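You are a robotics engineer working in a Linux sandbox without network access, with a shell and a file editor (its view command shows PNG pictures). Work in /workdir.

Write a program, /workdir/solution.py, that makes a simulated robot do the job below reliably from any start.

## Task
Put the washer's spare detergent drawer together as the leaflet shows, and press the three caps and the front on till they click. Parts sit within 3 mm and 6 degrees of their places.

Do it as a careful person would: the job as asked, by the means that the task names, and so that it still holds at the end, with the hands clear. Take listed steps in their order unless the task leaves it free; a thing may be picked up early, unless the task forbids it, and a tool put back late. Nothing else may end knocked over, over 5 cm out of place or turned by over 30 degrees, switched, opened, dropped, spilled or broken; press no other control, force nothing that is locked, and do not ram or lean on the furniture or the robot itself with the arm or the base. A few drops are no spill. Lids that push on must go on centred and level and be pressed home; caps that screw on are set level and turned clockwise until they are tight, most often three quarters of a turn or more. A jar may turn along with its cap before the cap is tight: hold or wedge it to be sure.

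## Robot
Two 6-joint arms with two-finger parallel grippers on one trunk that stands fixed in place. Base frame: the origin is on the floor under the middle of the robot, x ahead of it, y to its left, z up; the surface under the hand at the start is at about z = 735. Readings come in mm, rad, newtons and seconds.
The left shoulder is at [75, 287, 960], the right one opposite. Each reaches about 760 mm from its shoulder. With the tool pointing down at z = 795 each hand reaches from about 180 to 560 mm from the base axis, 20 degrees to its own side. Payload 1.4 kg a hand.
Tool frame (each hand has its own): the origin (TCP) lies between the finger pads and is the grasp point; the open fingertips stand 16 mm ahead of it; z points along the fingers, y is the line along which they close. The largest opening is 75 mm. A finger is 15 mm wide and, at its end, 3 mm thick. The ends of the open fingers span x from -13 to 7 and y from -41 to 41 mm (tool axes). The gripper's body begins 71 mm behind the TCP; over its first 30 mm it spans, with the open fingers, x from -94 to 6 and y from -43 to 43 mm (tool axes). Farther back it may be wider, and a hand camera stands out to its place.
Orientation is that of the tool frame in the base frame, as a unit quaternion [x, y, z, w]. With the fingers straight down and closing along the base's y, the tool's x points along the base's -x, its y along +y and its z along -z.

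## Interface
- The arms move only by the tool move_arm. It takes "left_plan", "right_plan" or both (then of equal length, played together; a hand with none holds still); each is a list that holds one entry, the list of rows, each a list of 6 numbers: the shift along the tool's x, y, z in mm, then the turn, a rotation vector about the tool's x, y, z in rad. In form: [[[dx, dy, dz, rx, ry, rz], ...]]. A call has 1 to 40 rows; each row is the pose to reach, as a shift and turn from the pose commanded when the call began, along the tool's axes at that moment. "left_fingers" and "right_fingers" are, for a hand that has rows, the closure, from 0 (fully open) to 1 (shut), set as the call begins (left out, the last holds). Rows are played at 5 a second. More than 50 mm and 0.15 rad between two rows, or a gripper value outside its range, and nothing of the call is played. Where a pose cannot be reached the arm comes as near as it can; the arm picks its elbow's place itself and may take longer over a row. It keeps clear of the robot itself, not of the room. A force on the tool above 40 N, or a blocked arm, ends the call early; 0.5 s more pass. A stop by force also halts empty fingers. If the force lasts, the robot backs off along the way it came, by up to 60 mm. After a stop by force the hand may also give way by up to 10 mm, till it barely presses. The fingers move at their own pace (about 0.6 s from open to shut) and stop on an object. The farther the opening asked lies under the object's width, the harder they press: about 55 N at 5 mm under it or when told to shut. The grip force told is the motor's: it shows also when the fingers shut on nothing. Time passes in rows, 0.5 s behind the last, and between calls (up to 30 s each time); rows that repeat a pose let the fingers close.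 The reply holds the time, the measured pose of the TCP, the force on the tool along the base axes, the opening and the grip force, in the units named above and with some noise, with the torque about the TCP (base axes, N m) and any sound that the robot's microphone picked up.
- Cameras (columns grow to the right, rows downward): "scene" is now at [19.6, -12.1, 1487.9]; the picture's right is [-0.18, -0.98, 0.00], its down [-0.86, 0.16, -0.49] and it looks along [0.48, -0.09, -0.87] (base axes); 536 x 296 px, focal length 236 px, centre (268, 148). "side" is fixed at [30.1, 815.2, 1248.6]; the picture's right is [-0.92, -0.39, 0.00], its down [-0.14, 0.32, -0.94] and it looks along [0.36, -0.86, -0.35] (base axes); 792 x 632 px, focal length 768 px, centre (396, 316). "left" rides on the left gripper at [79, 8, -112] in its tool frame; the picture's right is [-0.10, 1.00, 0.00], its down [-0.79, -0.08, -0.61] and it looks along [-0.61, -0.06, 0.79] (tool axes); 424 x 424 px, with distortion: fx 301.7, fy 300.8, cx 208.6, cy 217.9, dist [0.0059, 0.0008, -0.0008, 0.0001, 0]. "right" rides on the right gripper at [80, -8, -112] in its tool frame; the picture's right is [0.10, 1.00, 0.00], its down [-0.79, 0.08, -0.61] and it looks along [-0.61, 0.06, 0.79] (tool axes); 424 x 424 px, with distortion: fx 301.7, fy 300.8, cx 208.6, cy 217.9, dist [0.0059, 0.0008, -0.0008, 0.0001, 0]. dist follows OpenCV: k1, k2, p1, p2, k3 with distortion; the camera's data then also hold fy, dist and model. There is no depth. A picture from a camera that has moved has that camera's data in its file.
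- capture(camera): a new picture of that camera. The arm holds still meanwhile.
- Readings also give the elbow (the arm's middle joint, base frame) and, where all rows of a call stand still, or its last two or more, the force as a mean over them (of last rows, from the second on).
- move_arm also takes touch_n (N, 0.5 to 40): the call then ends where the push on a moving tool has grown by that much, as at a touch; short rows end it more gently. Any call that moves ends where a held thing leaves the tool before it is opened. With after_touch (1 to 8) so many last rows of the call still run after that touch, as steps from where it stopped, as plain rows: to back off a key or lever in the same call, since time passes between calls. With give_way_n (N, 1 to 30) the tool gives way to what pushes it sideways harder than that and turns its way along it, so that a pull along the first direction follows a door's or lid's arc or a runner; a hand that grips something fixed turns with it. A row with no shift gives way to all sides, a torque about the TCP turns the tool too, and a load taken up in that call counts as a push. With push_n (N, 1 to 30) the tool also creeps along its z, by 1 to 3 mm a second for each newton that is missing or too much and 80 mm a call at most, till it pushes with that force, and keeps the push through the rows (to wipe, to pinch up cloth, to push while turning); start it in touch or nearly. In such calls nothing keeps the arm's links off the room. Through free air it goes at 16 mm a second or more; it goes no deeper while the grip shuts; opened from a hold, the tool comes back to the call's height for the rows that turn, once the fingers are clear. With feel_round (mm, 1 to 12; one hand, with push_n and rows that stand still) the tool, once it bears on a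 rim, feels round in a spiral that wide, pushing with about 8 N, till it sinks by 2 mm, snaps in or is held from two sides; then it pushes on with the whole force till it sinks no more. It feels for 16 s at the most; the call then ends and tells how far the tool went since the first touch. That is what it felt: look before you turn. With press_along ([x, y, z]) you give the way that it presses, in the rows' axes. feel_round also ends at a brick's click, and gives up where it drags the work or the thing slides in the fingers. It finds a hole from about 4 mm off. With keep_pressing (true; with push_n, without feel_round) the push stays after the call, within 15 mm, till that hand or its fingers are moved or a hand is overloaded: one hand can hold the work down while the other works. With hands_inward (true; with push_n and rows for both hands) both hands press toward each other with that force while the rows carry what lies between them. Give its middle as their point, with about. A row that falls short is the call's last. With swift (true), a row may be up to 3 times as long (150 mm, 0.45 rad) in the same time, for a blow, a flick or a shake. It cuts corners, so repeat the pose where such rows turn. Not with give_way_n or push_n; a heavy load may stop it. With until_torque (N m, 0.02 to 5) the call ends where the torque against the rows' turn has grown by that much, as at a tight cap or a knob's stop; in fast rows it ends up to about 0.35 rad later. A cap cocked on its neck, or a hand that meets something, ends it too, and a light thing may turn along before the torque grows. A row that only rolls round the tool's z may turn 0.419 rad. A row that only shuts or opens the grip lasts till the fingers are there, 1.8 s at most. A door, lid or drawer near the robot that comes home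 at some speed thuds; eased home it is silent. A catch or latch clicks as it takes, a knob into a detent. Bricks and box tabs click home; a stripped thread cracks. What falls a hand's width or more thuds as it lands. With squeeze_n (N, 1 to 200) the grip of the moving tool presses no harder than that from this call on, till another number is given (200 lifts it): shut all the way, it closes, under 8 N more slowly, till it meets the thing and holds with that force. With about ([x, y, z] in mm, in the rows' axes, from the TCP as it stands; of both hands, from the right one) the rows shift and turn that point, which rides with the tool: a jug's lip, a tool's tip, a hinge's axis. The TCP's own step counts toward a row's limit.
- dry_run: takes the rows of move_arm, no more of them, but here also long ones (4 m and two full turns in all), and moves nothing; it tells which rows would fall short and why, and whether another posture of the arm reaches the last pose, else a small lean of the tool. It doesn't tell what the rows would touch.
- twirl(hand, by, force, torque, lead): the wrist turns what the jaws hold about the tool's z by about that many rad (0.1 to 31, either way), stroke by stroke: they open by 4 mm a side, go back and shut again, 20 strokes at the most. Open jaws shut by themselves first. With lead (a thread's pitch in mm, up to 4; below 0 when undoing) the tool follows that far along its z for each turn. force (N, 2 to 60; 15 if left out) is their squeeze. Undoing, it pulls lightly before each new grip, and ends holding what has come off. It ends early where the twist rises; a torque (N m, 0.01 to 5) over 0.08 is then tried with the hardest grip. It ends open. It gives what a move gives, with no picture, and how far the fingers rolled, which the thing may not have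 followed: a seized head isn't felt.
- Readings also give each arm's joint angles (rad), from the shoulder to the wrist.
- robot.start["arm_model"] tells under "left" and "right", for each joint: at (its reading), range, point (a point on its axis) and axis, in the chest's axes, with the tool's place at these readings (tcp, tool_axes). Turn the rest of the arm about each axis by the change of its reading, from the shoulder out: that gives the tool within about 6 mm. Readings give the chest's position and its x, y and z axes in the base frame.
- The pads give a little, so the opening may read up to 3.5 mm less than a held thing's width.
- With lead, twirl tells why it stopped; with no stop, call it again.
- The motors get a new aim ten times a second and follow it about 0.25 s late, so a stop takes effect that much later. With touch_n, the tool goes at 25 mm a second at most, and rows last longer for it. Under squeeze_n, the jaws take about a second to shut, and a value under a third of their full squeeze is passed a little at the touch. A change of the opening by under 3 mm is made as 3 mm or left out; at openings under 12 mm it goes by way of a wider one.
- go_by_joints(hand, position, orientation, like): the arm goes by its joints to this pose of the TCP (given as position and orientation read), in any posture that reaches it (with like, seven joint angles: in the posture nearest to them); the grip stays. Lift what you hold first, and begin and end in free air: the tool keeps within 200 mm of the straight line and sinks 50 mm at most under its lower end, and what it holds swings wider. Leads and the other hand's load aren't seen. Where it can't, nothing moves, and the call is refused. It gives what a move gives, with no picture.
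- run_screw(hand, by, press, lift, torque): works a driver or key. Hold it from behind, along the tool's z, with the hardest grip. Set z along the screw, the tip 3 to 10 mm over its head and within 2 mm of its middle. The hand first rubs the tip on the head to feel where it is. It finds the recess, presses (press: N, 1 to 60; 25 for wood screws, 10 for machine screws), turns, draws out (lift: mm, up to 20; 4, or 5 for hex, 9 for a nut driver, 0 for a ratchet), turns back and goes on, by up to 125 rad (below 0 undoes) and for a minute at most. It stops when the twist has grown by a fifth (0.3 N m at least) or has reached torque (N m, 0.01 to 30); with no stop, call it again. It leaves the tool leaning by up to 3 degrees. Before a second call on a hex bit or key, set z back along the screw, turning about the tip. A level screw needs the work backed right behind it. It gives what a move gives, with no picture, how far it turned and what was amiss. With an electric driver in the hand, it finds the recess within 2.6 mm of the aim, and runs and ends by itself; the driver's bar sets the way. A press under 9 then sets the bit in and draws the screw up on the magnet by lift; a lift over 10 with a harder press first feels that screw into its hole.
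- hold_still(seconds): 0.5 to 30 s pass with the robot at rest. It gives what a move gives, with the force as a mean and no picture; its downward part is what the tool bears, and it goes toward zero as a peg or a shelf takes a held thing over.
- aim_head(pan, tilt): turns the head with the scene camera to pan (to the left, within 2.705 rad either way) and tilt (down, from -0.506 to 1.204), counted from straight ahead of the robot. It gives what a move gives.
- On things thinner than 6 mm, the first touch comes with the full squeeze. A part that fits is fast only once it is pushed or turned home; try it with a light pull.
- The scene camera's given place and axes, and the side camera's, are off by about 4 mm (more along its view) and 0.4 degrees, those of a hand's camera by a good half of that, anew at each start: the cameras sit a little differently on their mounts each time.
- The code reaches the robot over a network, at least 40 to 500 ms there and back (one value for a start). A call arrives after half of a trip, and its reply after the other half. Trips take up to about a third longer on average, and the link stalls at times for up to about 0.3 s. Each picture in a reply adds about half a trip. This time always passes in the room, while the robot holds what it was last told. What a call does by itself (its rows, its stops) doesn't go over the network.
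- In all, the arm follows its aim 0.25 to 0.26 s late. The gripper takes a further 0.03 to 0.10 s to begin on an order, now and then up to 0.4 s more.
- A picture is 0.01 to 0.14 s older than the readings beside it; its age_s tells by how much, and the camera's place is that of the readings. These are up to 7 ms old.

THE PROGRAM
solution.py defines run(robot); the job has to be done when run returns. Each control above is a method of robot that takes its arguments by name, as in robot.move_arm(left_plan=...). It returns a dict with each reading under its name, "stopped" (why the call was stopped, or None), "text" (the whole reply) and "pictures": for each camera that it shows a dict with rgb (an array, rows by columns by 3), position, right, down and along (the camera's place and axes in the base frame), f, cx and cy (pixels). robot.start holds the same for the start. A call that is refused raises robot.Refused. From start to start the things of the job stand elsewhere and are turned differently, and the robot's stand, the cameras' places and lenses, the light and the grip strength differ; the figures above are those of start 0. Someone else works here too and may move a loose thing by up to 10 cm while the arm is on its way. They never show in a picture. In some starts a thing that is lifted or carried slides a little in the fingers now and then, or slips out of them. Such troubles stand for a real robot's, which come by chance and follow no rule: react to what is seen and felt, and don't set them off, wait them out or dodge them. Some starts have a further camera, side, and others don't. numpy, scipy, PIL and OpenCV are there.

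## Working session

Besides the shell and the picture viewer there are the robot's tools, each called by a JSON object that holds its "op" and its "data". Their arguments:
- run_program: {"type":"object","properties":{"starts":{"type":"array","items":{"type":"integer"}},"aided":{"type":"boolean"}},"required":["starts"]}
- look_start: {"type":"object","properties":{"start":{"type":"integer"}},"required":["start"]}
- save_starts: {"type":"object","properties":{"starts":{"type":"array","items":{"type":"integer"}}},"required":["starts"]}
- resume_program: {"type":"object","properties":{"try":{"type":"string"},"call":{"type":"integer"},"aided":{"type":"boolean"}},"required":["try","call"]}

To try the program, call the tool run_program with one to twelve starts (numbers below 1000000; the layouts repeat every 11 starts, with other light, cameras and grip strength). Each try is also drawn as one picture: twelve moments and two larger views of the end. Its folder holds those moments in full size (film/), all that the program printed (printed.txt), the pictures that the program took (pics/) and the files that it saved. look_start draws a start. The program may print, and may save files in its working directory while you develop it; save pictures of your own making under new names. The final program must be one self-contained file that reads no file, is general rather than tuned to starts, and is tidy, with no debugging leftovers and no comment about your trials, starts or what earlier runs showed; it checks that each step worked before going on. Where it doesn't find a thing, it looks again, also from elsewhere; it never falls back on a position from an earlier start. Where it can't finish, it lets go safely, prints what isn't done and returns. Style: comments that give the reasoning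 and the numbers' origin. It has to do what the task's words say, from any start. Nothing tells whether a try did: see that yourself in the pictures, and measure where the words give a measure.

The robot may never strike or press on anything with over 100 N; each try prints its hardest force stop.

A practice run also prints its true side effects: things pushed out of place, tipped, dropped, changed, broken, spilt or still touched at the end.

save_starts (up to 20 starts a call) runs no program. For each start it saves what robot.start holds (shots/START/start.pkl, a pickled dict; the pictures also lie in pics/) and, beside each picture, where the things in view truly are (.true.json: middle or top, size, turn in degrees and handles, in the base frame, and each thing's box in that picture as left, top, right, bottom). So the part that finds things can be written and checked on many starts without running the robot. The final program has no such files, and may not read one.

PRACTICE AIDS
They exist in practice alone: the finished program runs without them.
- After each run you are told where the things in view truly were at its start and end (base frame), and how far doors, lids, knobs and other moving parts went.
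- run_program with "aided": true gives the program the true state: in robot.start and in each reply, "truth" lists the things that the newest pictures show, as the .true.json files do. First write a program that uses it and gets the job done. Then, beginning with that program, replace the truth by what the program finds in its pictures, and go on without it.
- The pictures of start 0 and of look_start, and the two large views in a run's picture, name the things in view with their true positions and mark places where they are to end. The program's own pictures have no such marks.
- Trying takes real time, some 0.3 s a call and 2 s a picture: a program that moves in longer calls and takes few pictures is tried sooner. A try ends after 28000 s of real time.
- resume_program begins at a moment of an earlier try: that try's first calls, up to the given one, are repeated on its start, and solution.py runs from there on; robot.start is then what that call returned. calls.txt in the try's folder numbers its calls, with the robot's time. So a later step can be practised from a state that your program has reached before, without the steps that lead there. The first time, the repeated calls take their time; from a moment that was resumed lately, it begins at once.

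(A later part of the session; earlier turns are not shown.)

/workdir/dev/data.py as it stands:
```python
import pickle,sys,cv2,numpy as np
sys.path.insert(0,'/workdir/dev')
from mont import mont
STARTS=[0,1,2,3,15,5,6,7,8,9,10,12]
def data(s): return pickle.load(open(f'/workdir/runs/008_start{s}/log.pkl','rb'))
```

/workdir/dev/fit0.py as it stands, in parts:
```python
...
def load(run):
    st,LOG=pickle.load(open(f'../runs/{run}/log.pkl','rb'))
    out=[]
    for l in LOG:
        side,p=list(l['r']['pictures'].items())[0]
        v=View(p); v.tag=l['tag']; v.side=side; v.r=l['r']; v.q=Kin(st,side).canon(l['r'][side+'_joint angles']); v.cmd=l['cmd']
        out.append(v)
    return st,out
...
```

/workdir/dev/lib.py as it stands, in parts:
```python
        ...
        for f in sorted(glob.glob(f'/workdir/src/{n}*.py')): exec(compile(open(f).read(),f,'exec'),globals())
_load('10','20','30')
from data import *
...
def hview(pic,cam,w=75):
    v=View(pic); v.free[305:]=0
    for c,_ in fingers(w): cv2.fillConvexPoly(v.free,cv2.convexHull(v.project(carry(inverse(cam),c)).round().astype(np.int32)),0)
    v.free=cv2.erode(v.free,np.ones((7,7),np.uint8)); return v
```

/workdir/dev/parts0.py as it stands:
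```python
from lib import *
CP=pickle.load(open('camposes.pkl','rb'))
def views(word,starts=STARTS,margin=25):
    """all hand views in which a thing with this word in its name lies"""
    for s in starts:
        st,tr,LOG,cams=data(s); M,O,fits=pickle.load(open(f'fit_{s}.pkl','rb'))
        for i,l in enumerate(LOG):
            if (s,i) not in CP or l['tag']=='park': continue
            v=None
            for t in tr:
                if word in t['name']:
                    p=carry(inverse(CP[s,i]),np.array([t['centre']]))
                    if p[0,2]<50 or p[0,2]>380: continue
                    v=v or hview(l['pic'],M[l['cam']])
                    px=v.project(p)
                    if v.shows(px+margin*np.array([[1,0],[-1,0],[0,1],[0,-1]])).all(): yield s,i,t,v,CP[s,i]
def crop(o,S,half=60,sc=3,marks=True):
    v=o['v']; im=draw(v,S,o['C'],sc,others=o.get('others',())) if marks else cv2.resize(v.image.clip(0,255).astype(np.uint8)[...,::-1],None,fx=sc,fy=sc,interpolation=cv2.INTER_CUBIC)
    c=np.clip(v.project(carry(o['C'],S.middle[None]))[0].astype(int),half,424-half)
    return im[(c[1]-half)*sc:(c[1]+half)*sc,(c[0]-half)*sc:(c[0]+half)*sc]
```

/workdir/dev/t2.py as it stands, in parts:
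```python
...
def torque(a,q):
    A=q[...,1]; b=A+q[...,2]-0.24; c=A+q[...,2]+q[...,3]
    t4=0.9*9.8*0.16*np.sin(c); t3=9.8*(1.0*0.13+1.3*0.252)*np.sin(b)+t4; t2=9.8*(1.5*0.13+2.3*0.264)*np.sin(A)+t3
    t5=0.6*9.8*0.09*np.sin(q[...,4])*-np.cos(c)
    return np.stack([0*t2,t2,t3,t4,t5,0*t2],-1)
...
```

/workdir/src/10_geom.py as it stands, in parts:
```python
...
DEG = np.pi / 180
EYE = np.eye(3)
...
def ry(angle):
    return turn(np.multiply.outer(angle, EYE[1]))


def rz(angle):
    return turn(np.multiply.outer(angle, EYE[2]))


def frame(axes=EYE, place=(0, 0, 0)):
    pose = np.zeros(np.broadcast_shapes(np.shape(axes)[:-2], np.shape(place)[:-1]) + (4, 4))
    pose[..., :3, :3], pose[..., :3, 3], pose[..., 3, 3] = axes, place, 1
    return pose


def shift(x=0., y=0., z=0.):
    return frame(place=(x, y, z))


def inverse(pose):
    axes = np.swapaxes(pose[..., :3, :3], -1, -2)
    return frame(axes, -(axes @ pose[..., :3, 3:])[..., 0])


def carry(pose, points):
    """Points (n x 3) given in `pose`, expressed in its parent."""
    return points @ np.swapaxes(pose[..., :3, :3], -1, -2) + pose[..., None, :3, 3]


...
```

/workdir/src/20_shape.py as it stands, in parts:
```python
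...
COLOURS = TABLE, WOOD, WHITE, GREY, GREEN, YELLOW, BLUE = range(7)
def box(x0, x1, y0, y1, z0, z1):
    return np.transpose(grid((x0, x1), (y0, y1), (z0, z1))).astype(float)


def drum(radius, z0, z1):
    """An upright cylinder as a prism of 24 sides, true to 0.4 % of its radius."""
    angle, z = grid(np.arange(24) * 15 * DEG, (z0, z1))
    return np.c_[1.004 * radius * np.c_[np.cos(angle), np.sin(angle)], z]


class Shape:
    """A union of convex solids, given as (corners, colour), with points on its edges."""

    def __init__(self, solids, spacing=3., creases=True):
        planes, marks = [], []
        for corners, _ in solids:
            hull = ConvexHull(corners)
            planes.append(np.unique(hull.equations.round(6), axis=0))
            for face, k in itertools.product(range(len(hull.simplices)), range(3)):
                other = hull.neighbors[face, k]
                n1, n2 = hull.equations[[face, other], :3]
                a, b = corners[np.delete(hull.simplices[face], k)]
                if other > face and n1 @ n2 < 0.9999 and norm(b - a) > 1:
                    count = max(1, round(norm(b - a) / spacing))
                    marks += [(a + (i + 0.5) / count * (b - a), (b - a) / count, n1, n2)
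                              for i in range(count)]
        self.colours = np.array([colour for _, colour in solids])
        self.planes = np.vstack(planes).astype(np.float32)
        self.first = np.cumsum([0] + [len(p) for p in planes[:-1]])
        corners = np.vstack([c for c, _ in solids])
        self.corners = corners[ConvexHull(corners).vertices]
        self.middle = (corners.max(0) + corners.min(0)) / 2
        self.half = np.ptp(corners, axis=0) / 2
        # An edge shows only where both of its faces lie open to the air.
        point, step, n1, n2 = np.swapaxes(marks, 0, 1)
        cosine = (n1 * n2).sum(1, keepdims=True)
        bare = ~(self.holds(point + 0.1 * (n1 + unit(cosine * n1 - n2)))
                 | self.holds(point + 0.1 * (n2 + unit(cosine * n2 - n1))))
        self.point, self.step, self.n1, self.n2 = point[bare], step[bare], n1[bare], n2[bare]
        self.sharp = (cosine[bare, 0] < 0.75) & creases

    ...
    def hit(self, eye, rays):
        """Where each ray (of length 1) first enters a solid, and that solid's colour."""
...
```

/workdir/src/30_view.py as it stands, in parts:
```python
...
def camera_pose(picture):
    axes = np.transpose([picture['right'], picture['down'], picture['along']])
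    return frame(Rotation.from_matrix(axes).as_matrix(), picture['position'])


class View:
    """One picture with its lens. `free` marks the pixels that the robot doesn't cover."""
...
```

View /workdir/m.png

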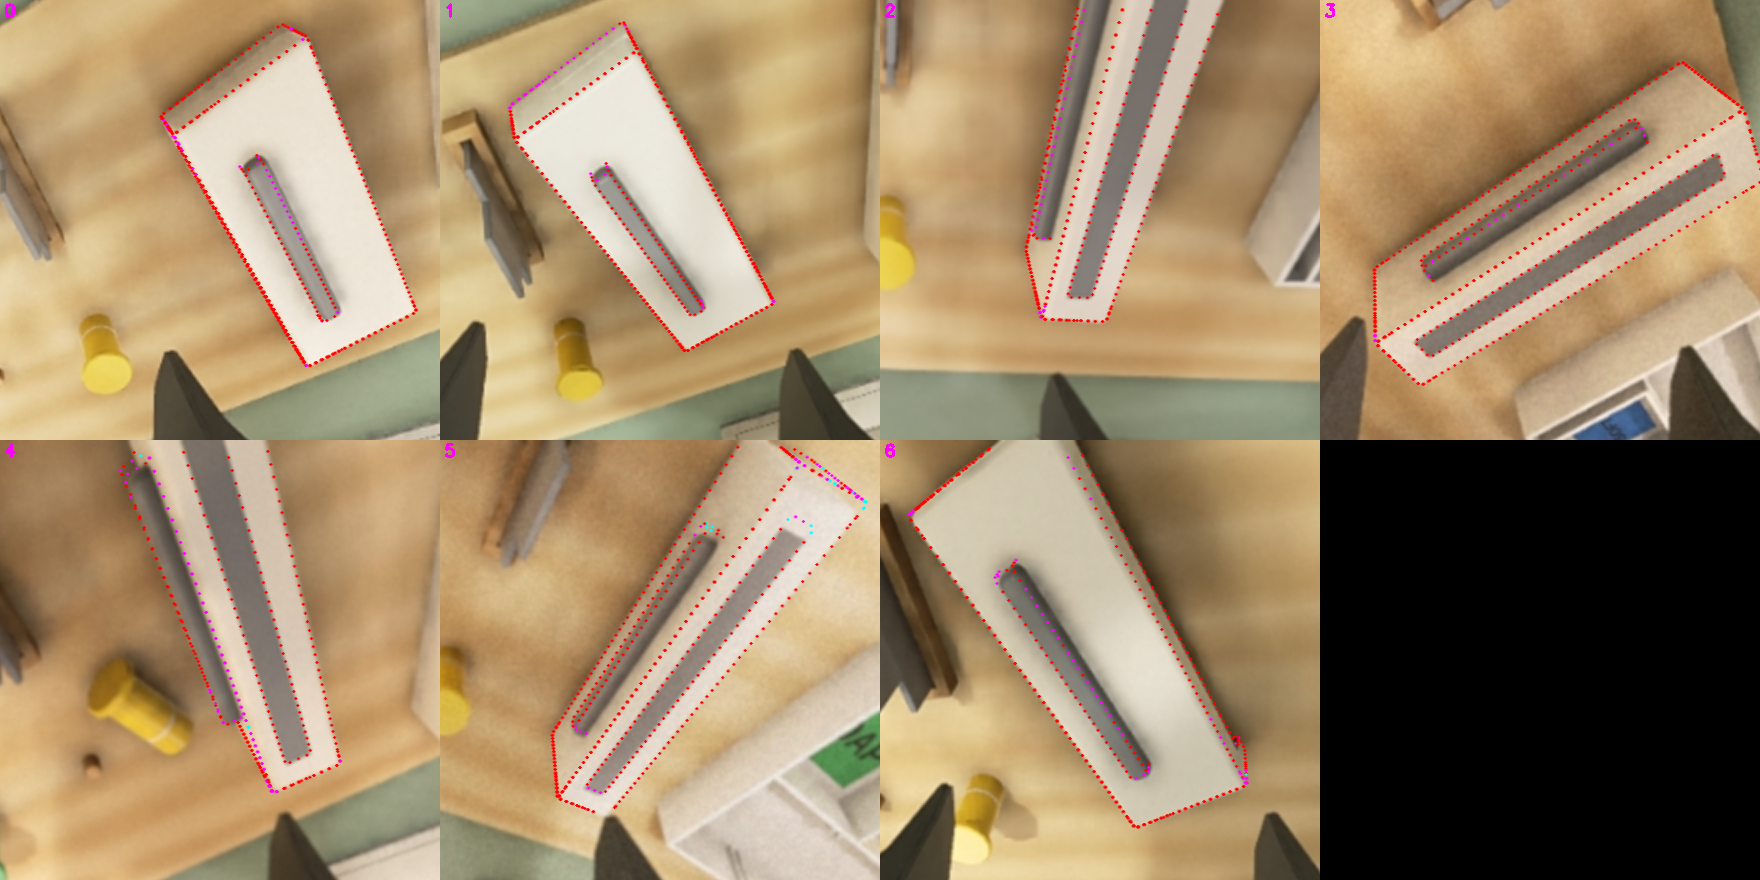

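```bash
cd /workdir; export OMP_NUM_THREADS=1
python - <<'EOF'
s=open('src/20_shape.py').read()
s=s.replace("(cosine[bare, 0] < 0.75) & creases","(cosine[bare, 0] < 0.5) & creases")
s=s.replace('''class Shape:''','''def chamfered(x0, x1, y0, y1, z0, z1, c):
    """A box with its edges cut off at 45 degrees, to stand for a rounded one."""
    return np.vstack([box(*np.add((x0, x1, y0, y1, z0, z1), np.kron(c * (1 - axis), (1, -1))))
                      for axis in EYE])


class Shape:''')
open('src/20_shape.py','w').write(s)
EOF
cat > src/25_parts.py <<'EOF'


# The parts' sizes were measured by fitting these solids to hand-camera pictures.
# Each has its origin in the middle of its underside.

POCKETS = {GREEN: -81., YELLOW: -6., BLUE: 69.}     # x in the shell, told by the floor labels
SLOTS = -54.2, 30.
FLOOR = 3.


def shell_solids():
    walls = [(-120, 120, -62.5, 62.5, 0, FLOOR), (-119, 108, -1, 2, 1, 35)]
    walls += [(-120, 120, y, y + 3, 0, 35) for y in (-62.5, 59.5)]
    walls += [(x, x + 3, -62.5, 62.5, 0, 35) for x in (-120, 117)]
    walls += [(x, x + 3, 1, 61, 1, 35) for x in (-45, 30, 105)]
    walls += [(x + side * 2.4, x + side * 4.4, y, y + 4.6, 1, 31.6)
              for x in SLOTS for side in (-1, 1) for y in (-60.5, -4.6)]
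    labels = [(box(x - 30, x + 30, 8.75, 52.75, 1, 3.35), colour) for colour, x in POCKETS.items()]
    return [(box(*wall), WHITE) for wall in walls] + labels


def insert_solids(colour):
    solids = [box(-35.2, 35.2, -28, 28, 0, 3), drum(10, 1, 5.5), drum(4.5, 1, 38.8)]
    solids += [box(-35.2, 35.2, side * 25.2, side * 28, 0, 45.7) for side in (-1, 1)]
    solids += [box(side * 32.4, side * 35.2, -28, 28, 0, 45.7) for side in (-1, 1)]
    return [(solid, colour) for solid in solids]


def cap_solids(colour):
    return [(drum(8.75, 0, 39), colour), (drum(11.8, 38.5, 41.8), colour)]


def front_solids():
    body = [(-1.6, 13.3, -71.7, 71.7, 0, 52.7), (-13.3, 13.3, -71.7, 71.7, 34, 52.7),
            (-13.3, -6.5, -52, 52, 21.5, 35)]
    body += [(-13.3, 13.3, side * 63.9, side * 71.7, 0, 52.7) for side in (-1, 1)]
    return [(box(*part), WHITE) for part in body] + [
        (box(-4.1, 5.5, -60.3, 60.3, 52, 53), GREY), (chamfered(9, 20.7, -45, 45, 29.2, 38.8, 2), GREY)]


DIVIDER = [(box(-1.35, 1.35, -28.4, 28.4, 0, 31.7), GREY), (box(-1.35, 1.35, -14.7, 14.7, 1, 55.9), GREY)]
STAND = [(box(*part), WOOD) for side in (-1, 1) for part in (
    (side * 2.4, side * 7, -34.1, 34.1, 0, 11.5), (-7, 7, side * 29.3, side * 34.1, 0, 11.5))]
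BOARD = [(box(-380, 380, -117.5, 117.5, 0, 9), WOOD)]
EOF
cd dev; sed -i "s/_load('10','20','30')/_load('10','20','25','30')/" lib.py
cat > colstat.py <<'EOF'
from parts0 import *
NM=dict(green=GREEN,yellow=YELLOW,blue=BLUE)
SH=dict(shell=Shape(shell_solids(),6),divider=Shape(DIVIDER+STAND),front=Shape(front_solids()),board=Shape(BOARD,10),table=Shape([(box(230,700,-450,450,700,735),TABLE)],50))
for k,c in NM.items(): SH[k+' insert']=Shape(insert_solids(c)); SH[k+' siphon cap']=Shape(cap_solids(c))
def scene(tr):
    out=[]
    for t in tr:
        n=t['name']; k=[k for k in SH if k in n]
        if not k: continue
        k=k[0]; R=rz(t['yaw']*DEG)
        if k=='front' and t['tilt']: R=R@rz(np.pi)@ry(-np.pi/2)
        elif t['tilt']>45: R=R@rz(np.pi)@ry(86*DEG)
        out.append((k,frame(R,t['centre'])@shift(*-SH[k].middle)))
    d=sorted([p for k,p in out if k=='divider'],key=lambda p:p[1,3])[0]
    out.append(('board',d@shift(-335,65,-9))); out.append(('table',np.eye(4)))
    return out
def render(v,W,things,step=2):
    h,w=v.free.shape; px=np.stack(np.meshgrid(np.arange(0,w,step),np.arange(0,h,step)),-1).reshape(-1,2).astype(float)
    rays=v.ray(px)@W[:3,:3].T; best=np.full(len(px),np.inf); col=np.full(len(px),255,np.uint8)
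    for k,p in things:
        t,c=SH[k].hit(carry(inverse(p),W[None,:3,3])[0],rays@p[:3,:3]); m=t<best; best[m]=t[m]; col[m]=c[m]
    col=col.reshape(len(range(0,h,step)),-1); col[v.free[::step,::step]==0]=255
    return col
if __name__=='__main__':
    out=[]
    for s in STARTS:
        st,tr,LOG,cams=data(s); M,O,fits=pickle.load(open(f'fit_{s}.pkl','rb')); th=scene(tr)
        for i,l in enumerate(LOG):
            if l['tag']=='park' or ('shell' in l['tag'] and i%3): continue
            head=l['cam']=='scene'; v=View(l['pic']) if head else hview(l['pic'],M[l['cam']]); W=camera_pose(l['pic']) if head else CP[s,i]; step=1 if head else 3
            col=render(v,W,th,step); im=v.image[::step,::step]; d={}
            for c in COLOURS:
                m=cv2.erode((col==c).astype(np.uint8),np.ones((3,3) if head else (5,5),np.uint8))>0
                if m.sum()>5: d[c]=im[m][::max(1,m.sum()//300)]
            out.append((s,i,l['cam'],d))
    pickle.dump(out,open('colstat.pkl','wb'))
EOF
time python colstat.py
python - <<'EOF'
import pickle,numpy as np,cv2
D=pickle.load(open('/workdir/dev/colstat.pkl','rb'))
C=[(150,200,150),(40,120,200),(255,255,255),(128,128,128),(0,255,0),(0,255,255),(255,80,0)]
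ims=[]
for head in(1,0):
  for normed in(0,1):
    im=np.zeros((600,600,3),np.uint8)
    for s,i,cam,d in D:
        if (cam=='scene')!=head: continue
        f=lambda x:np.c_[np.log(x[:,0]+8)-np.log(x[:,1]+8),np.log(x[:,2]+8)-np.log(x[:,1]+8)]
        ref=np.median(np.vstack([f(dd[0]) for ss,ii,cc,dd in D if ss==s and cc==cam and 0 in dd]),0)
        if not normed and i in(0,4): print(s,cam,ref.round(2),end='; ')
        for c,x in d.items():
            p=(f(x)-ref*normed)[::3]*170+[330,400]
            p=p.clip(0,599).astype(int); im[p[:,1],p[:,0]]=C[c]
    ims.append(im)
cv2.imwrite('/workdir/m.png',np.vstack([np.hstack(ims[:2]),np.hstack(ims[2:])]))
EOF
```

```text
0 scene [-0.02 -0.2 ]; 1 scene [-0.05 -0.21]; 2 scene [-0.06 -0.12]; 3 scene [-0.03 -0.16]; 15 scene [-0.04 -0.17]; 5 scene [-0.06 -0.18]; 6 scene [-0.04 -0.17]; 7 scene [-0.07 -0.2 ]; 8 scene [-0.04 -0.14]; 9 scene [-0.02 -0.17]; 10 scene [-0.07 -0.18]; 12 scene [-0.04 -0.17]; 0 left [-0.06 -0.15]; 1 left [-0.06 -0.18]; 2 left [-0.02 -0.16]; 3 left [-0.07 -0.14]; 15 left [-0.05 -0.15]; 5 left [-0.04 -0.21]; 6 left [-0.06 -0.14]; 7 left [-0.06 -0.19]; 8 left [-0.01 -0.15]; 9 left [-0.03 -0.18]; 10 left [-0.09 -0.17]; 12 left [-0.03 -0.17]; 
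real	0m55.242s
user	0m49.655s
sys	0m5.497s
```

View /workdir/m.png

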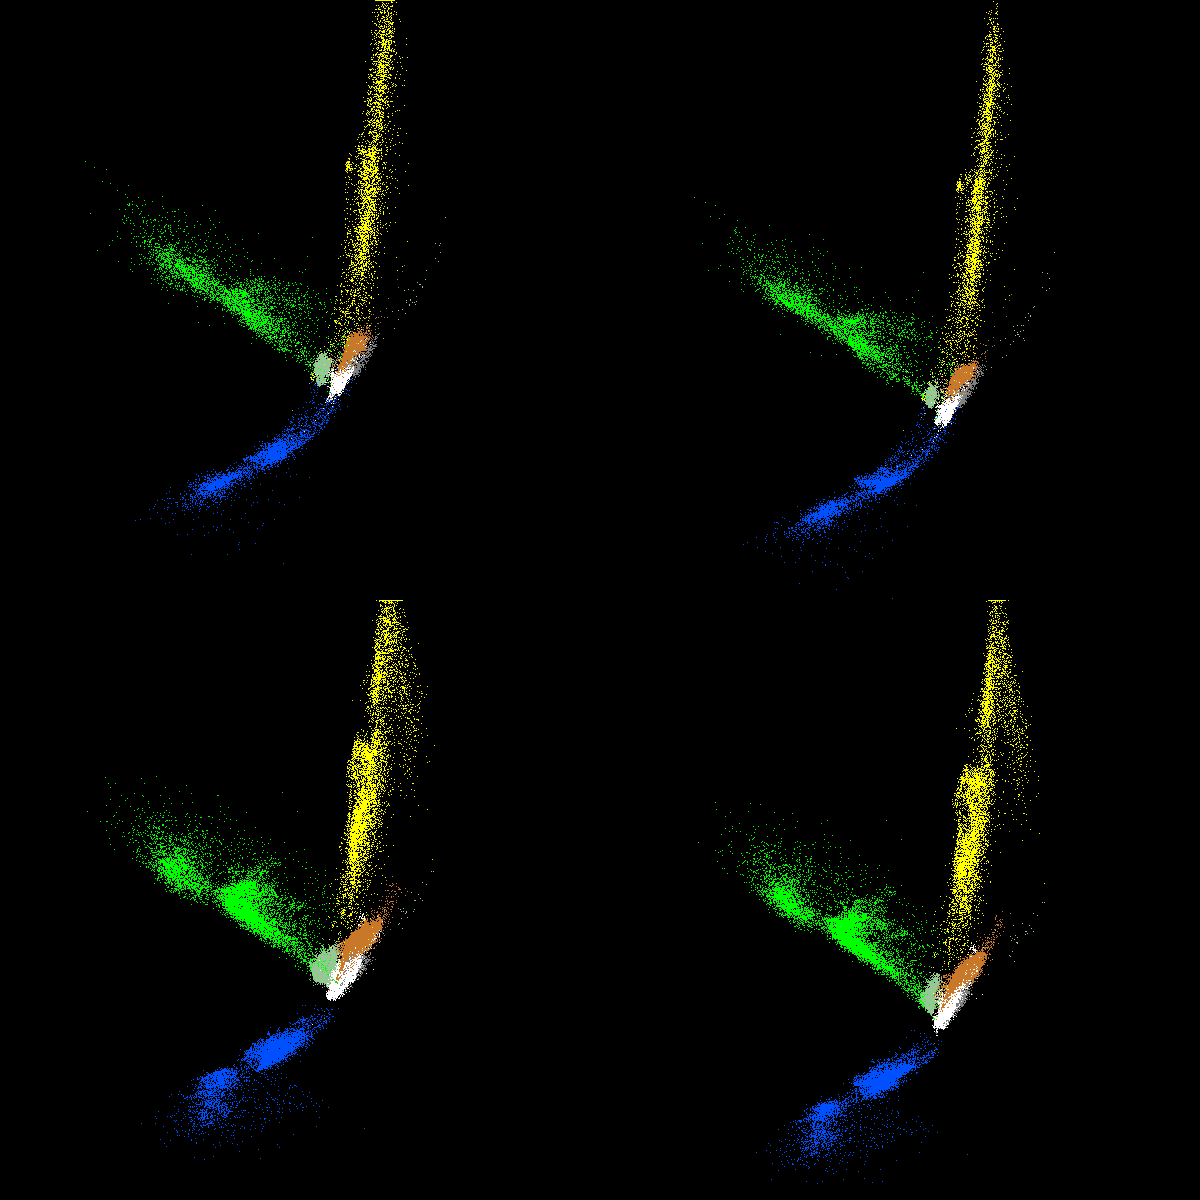

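```bash
cd /workdir/dev; export OMP_NUM_THREADS=1
cat > colfit.py <<'EOF'
from lib import *
D=pickle.load(open('/workdir/dev/colstat.pkl','rb'))
def f(x):
    l=np.log(x+20.); return np.stack([l[...,0]-l[...,1],l[...,2]-l[...,1],l[...,1]],-1)
np.set_printoptions(precision=3)
G={}
for normed in(0,1):
  for head in(1,0):
    X={c:[] for c in COLOURS}; L={c:[] for c in COLOURS}
    for s,i,cam,d in D:
        if (cam=='scene')!=head: continue
        ref=np.median(np.vstack([f(dd[0]) for ss,ii,cc,dd in D if ss==s and cc==cam and 0 in dd]),0)*normed
        for c,x in d.items(): X[c].append(f(x)-ref)
    X={c:np.vstack(x) for c,x in X.items()}; P=[]
    print('normed',normed,'head',head)
    for c,x in X.items():
        m=np.ones(len(x),bool)
        for _ in range(5):
            mu=x[m].mean(0); C=np.cov(x[m].T); m=(((x-mu)@np.linalg.inv(C))*(x-mu)).sum(1)<14
        P.append((mu,C)); sd=np.sqrt(np.diag(C)); print(c,mu,sd,(C/np.outer(sd,sd))[[0,0,1],[1,2,2]])
    for c,x in X.items():
        ll=np.array([-4*np.log1p((((x-mu)@np.linalg.inv(C))*(x-mu)).sum(1)/5)-0.5*np.linalg.slogdet(C)[1] for mu,C in P])
        print('   ',c,np.bincount(ll.argmax(0),minlength=7)/len(x))
    G[normed,head]=P
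pickle.dump(G,open('colG.pkl','wb'))
EOF
python colfit.py
```

```text
normed 0 head 1
0 [-0.042 -0.165  5.24 ] [0.019 0.03  0.128] [-0.212 -0.097  0.733]
1 [ 0.126 -0.277  5.33 ] [0.033 0.045 0.108] [-0.731 -0.733  0.668]
2 [ 0.053 -0.094  5.315] [0.026 0.034 0.153] [-0.64  -0.572  0.664]
3 [ 0.14  -0.186  4.782] [0.058 0.075 0.329] [-0.868 -0.66   0.547]
4 [-0.481 -0.519  4.815] [0.215 0.137 0.282] [0.844 0.646 0.668]
5 [ 0.218 -1.096  5.002] [0.066 0.338 0.259] [-0.709 -0.861  0.548]
6 [-0.355  0.322  4.633] [0.157 0.109 0.287] [-0.939  0.646 -0.722]
    0 [0.958 0.003 0.015 0.023 0.001 0.    0.   ]
    1 [0.011 0.926 0.02  0.032 0.006 0.004 0.001]
    2 [0.016 0.016 0.884 0.078 0.003 0.001 0.003]
    3 [0.    0.049 0.123 0.827 0.    0.001 0.   ]
    4 [0.026 0.009 0.006 0.    0.96  0.    0.   ]
    5 [0.009 0.022 0.004 0.001 0.008 0.957 0.   ]
    6 [0.005 0.004 0.012 0.026 0.    0.    0.952]
normed 0 head 0
0 [-0.04  -0.167  5.243] [0.026 0.031 0.144] [-0.325 -0.106  0.571]
1 [ 0.134 -0.281  5.301] [0.051 0.066 0.165] [-0.824 -0.817  0.622]
2 [ 0.063 -0.111  5.285] [0.035 0.052 0.2  ] [-0.779 -0.543  0.574]
3 [ 0.108 -0.146  4.751] [0.043 0.045 0.202] [-0.75  -0.535  0.438]
4 [-0.477 -0.511  4.801] [0.173 0.117 0.358] [0.795 0.289 0.29 ]
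5 [ 0.216 -1.118  5.006] [0.078 0.309 0.344] [-0.66  -0.844  0.355]
6 [-0.341  0.315  4.658] [0.129 0.104 0.339] [-0.859  0.504 -0.687]
    0 [0.984 0.003 0.007 0.003 0.003 0.    0.   ]
    1 [0.    0.913 0.075 0.011 0.    0.001 0.   ]
    2 [0.013 0.06  0.802 0.123 0.    0.002 0.   ]
    3 [0.    0.018 0.091 0.891 0.    0.    0.   ]
    4 [0.016 0.    0.001 0.002 0.981 0.    0.   ]
    5 [0.    0.007 0.    0.    0.    0.993 0.   ]
    6 [0.    0.001 0.001 0.    0.    0.    0.998]
normed 1 head 1
0 [ 0.001 -0.004 -0.019] [0.01 0.02 0.09] [-0.472 -0.358  0.776]
1 [ 0.17  -0.118  0.066] [0.031 0.034 0.08 ] [-0.742 -0.461  0.516]
2 [0.097 0.067 0.051] [0.022 0.031 0.13 ] [-0.634 -0.435  0.636]
3 [ 0.178 -0.018 -0.444] [0.055 0.076 0.319] [-0.922 -0.699  0.53 ]
4 [-0.44  -0.361 -0.454] [0.213 0.135 0.268] [0.856 0.698 0.673]
5 [ 0.261 -0.936 -0.26 ] [0.062 0.338 0.252] [-0.736 -0.793  0.562]
6 [-0.318  0.488 -0.636] [0.153 0.102 0.261] [-0.93   0.713 -0.821]
    0 [0.953 0.012 0.011 0.018 0.005 0.001 0.   ]
    1 [0.007 0.922 0.019 0.037 0.008 0.007 0.   ]
    2 [0.005 0.016 0.887 0.084 0.004 0.002 0.002]
    3 [0.    0.033 0.119 0.847 0.    0.    0.   ]
    4 [0.017 0.009 0.007 0.    0.966 0.    0.   ]
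    5 [0.005 0.017 0.003 0.002 0.011 0.962 0.   ]
    6 [0.003 0.005 0.013 0.031 0.003 0.001 0.946]
normed 1 head 0
0 [-0.001 -0.001 -0.007] [0.01  0.021 0.11 ] [-0.089  0.     0.658]
1 [ 0.173 -0.116  0.035] [0.049 0.059 0.152] [-0.865 -0.759  0.593]
2 [0.101 0.057 0.028] [0.03  0.048 0.193] [-0.838 -0.575  0.579]
3 [ 0.141  0.031 -0.494] [0.032 0.041 0.202] [-0.857 -0.49   0.355]
4 [-0.435 -0.347 -0.471] [0.17  0.119 0.358] [0.812 0.268 0.26 ]
5 [ 0.258 -0.958 -0.274] [0.079 0.312 0.342] [-0.676 -0.84   0.381]
6 [-0.301  0.479 -0.608] [0.127 0.102 0.342] [-0.863  0.52  -0.719]
    0 [0.979 0.003 0.006 0.    0.011 0.    0.   ]
    1 [0.001 0.935 0.056 0.007 0.    0.001 0.   ]
    2 [0.003 0.051 0.839 0.105 0.002 0.001 0.   ]
    3 [0.    0.019 0.102 0.879 0.    0.    0.   ]
    4 [0.008 0.    0.001 0.    0.991 0.    0.   ]
    5 [0.    0.004 0.    0.    0.    0.995 0.   ]
    6 [0.    0.001 0.001 0.    0.    0.    0.998]
```

```bash
cd /workdir/dev; export OMP_NUM_THREADS=1
cat > lag.py <<'EOF'
exec(open('t2.py').read().split('D=[]')[0])
ALL=[]
for s in STARTS:
    st,tr,LOG,cams=data(s)
    for k in cams:
        L=[l for l in LOG if l['cam']==k]
        q=np.array([l['q'] for l in L]); e=(np.array([l['c'] for l in L])-q)/DEG; d=np.array([l['dir'] for l in L])/DEG; t=torque(None,q)
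        row=[]
        for j in range(6):
            m=np.abs(d[:,j])>4; X=np.c_[np.sign(d[m,j]),np.ones(m.sum())]; x=np.linalg.lstsq(X,e[m,j],rcond=None)[0]
            row.append('%5.2f %5.2f (%.2f)'%(x[0],x[1],(e[m,j]-X@x).std()))
        print('%2d'%s,k[0],' | '.join(row)); ALL.append((q,e,d,t))
q,e,d,t=[np.vstack(x) for x in zip(*ALL)]
for j in range(6):
    m=np.abs(d[:,j])>4; X=np.c_[np.sign(d[m,j]),np.ones(m.sum()),t[m,j],np.sign(d[m,j])*np.abs(t[m,j]),np.sign(d[m,j])*np.minimum(np.abs(d[m,j]),30)/30]; x=np.linalg.lstsq(X,e[m,j],rcond=None)[0]; print(j,x,(e[m,j]-X@x).std())
EOF
python lag.py; grep -h -m3 . ../runs/008_start0/calls.txt | cut -c1-300; python - <<'EOF'
import pickle
st=pickle.load(open('/workdir/shots/0/start.pkl','rb')); print(st['arm_model']['left']['range'],st['arm_model']['right']['range']); print(st['text'][:1500])
EOF
```

```text
 0 l  0.21 -0.02 (0.10) |  1.44 -0.01 (0.19) |  1.16 -0.32 (0.29) |  0.78 -0.06 (0.26) |  0.90 -0.05 (0.14) |  0.57 -0.02 (0.16)
 0 r  0.14 -0.04 (0.17) |  1.45 -0.01 (0.30) |  1.16 -0.40 (0.30) |  0.76  0.08 (0.25) |  0.79 -0.01 (0.17) |  0.69 -0.02 (0.10)
 1 l  0.23 -0.01 (0.17) |  1.46 -0.18 (0.24) |  0.96  0.02 (0.44) |  0.76 -0.12 (0.29) |  0.77  0.02 (0.15) |  0.70  0.04 (0.10)
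 1 r  0.21 -0.05 (0.19) |  1.39 -0.05 (0.30) |  0.94 -0.17 (0.29) |  0.63 -0.10 (0.22) |  0.86 -0.02 (0.13) |  0.75  0.04 (0.17)
 2 l  0.36 -0.01 (0.16) |  1.24  0.23 (0.36) |  0.98 -0.22 (0.43) |  0.71 -0.17 (0.29) |  0.75 -0.02 (0.14) |  0.82 -0.05 (0.10)
 2 r  0.21 -0.04 (0.13) |  1.44 -0.30 (0.27) |  0.99  0.03 (0.55) |  0.73 -0.13 (0.42) |  0.76 -0.06 (0.08) |  0.78  0.06 (0.15)
 3 l  0.27 -0.04 (0.09) |  1.23  0.05 (0.27) |  1.04 -0.23 (0.38) |  0.94 -0.22 (0.32) |  0.75  0.14 (0.16) |  0.77  0.05 (0.12)
 3 r  0.27 -0.08 (0.13) |  1.14 -0.09 (0.20) |  0.85  0.11 (0.37) |  0.79 -0.22 (0.20) |  0.63  0.02 (0.19) |  0.72 -0.04 (0.13)
15 l  0.21 -0.06 (0.21) |  1.21 -0.00 (0.29) |  0.96 -0.31 (0.24) |  0.82 -0.01 (0.19) |  0.65 -0.13 (0.15) |  0.69 -0.06 (0.10)
15 r  0.23 -0.02 (0.27) |  1.11 -0.05 (0.19) |  0.97 -0.10 (0.23) |  0.77 -0.06 (0.29) |  0.96 -0.06 (0.18) |  0.62  0.09 (0.14)
 5 l  0.12  0.01 (0.25) |  1.06 -0.05 (0.27) |  0.90 -0.15 (0.18) |  0.64 -0.10 (0.22) |  0.88 -0.06 (0.12) |  0.63  0.07 (0.11)
 5 r  0.22 -0.04 (0.16) |  1.28 -0.12 (0.22) |  0.62 -0.19 (0.36) |  0.54 -0.02 (0.37) |  0.78  0.02 (0.15) |  0.67 -0.01 (0.15)
 6 l  0.15 -0.11 (0.24) |  1.19 -0.27 (0.24) |  0.62  0.05 (0.38) |  0.43 -0.11 (0.26) |  0.73 -0.11 (0.21) |  0.70  0.02 (0.24)
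 6 r  0.19 -0.02 (0.21) |  1.38 -0.25 (0.28) |  0.97  0.18 (0.41) |  0.87 -0.13 (0.24) |  0.77  0.01 (0.15) |  0.70 -0.12 (0.17)
 7 l  0.25  0.03 (0.15) |  1.33 -0.09 (0.24) |  0.91 -0.22 (0.33) |  0.74 -0.02 (0.26) |  0.78  0.08 (0.16) |  0.65 -0.04 (0.17)
 7 r  0.32 -0.01 (0.10) |  1.60 -0.18 (0.20) |  0.96 -0.18 (0.33) |  0.74  0.03 (0.32) |  0.82  0.04 (0.11) |  0.71 -0.03 (0.08)
 8 l  0.24 -0.03 (0.19) |  1.38  0.05 (0.53) |  0.90 -0.10 (0.70) |  1.00 -0.04 (0.29) |  0.60  0.06 (0.12) |  0.71  0.00 (0.19)
 8 r  0.29 -0.12 (0.16) |  1.38 -0.07 (0.29) |  0.81 -0.11 (0.45) |  0.90  0.03 (0.27) |  0.84  0.02 (0.15) |  0.77 -0.06 (0.05)
 9 l  0.16 -0.04 (0.12) |  1.38 -0.01 (0.41) |  0.95 -0.22 (0.29) |  0.67  0.01 (0.20) |  0.76 -0.11 (0.19) |  0.64 -0.03 (0.11)
 9 r  0.36  0.00 (0.19) |  1.33 -0.16 (0.27) |  0.90  0.09 (0.38) |  0.74 -0.15 (0.29) |  0.84  0.04 (0.14) |  0.81 -0.02 (0.19)
10 l  0.31  0.06 (0.12) |  1.48 -0.09 (0.28) |  0.93 -0.16 (0.49) |  0.79 -0.13 (0.38) |  0.69  0.01 (0.19) |  0.65 -0.01 (0.08)
10 r  0.22  0.03 (0.19) |  1.32 -0.24 (0.28) |  0.85 -0.00 (0.35) |  0.79 -0.16 (0.24) |  0.93 -0.11 (0.13) |  0.62 -0.01 (0.19)
12 l  0.21  0.03 (0.09) |  1.54 -0.22 (0.23) |  0.96  0.20 (0.44) |  0.55 -0.15 (0.26) |  0.76 -0.08 (0.21) |  0.71  0.09 (0.17)
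12 r  0.22 -0.05 (0.14) |  1.34 -0.01 (0.16) |  1.00 -0.24 (0.31) |  0.69  0.01 (0.25) |  0.90  0.01 (0.21) |  0.83  0.01 (0.12)
0 [ 0.39 -0.02  0.    0.   -0.29] 0.16373756685377086
1 [ 0.37  0.11 -0.03  0.11  0.03] 0.2419593518772016
2 [ 0.59 -1.17  0.22  0.05  0.14] 0.43033260605482304
3 [ 0.53  0.01 -0.14  0.32  0.11] 0.30140990872573803
4 [ 0.66 -0.02  0.82  0.24  0.06] 0.15869147673936662
5 [ 0.56 -0.    0.    0.    0.18] 0.16049693538831972
1 2.4 s move_arm
2 7.2 s move_arm
3 9.0 s move_arm
[[-2.58309, 3.01942], [-1.53589, 2.05949], [0.0, 0.0], [0.03491, 3.05433], [-1.53589, 1.53589], [0.03491, 3.10669], [-2.05949, 2.05949]] [[-2.58309, 3.01942], [-1.53589, 2.05949], [0.0, 0.0], [0.03491, 3.05433], [-1.53589, 1.53589], [0.03491, 3.10669], [-2.05949, 2.05949]]
clock: 0.0
left_position: [257.2, 88.2, 996.8]
left_orientation: [0.004, 1.0, -0.004, 0.0]
left_wrist_force: [0.6, -0.3, 0.1]
left_moment: [0.02, -0.01, 0.0]
left_width: 74.9
left_gripper_force: 0.2
left_joint angles: [0.717, 0.185, 0.0, 1.557, 1.396, 1.566, 0.71]
left_elbow: [112.0, 254.9, 1219.8]
right_position: [313.0, -239.7, 1014.9]
right_orientation: [-0.002, 1.0, 0.004, 0.0]
right_wrist_force: [0.3, -0.2, -0.1]
right_moment: [0.0, 0.0, -0.02]
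right_width: 74.9
right_gripper_force: 0.0
right_joint angles: [0.197, 0.124, 0.0, 1.555, 1.461, 1.562, 0.194]
right_elbow: [111.0, -290.0, 1221.9]
chest position: [-0.0, 0.1, 960.1]
chest axes: [[1.0, -0.0004, 0.0], [0.0004, 1.0, 0.0], [0.0, 0.0, 1.0]]
head pan, tilt: [-0.182, 1.056]
```

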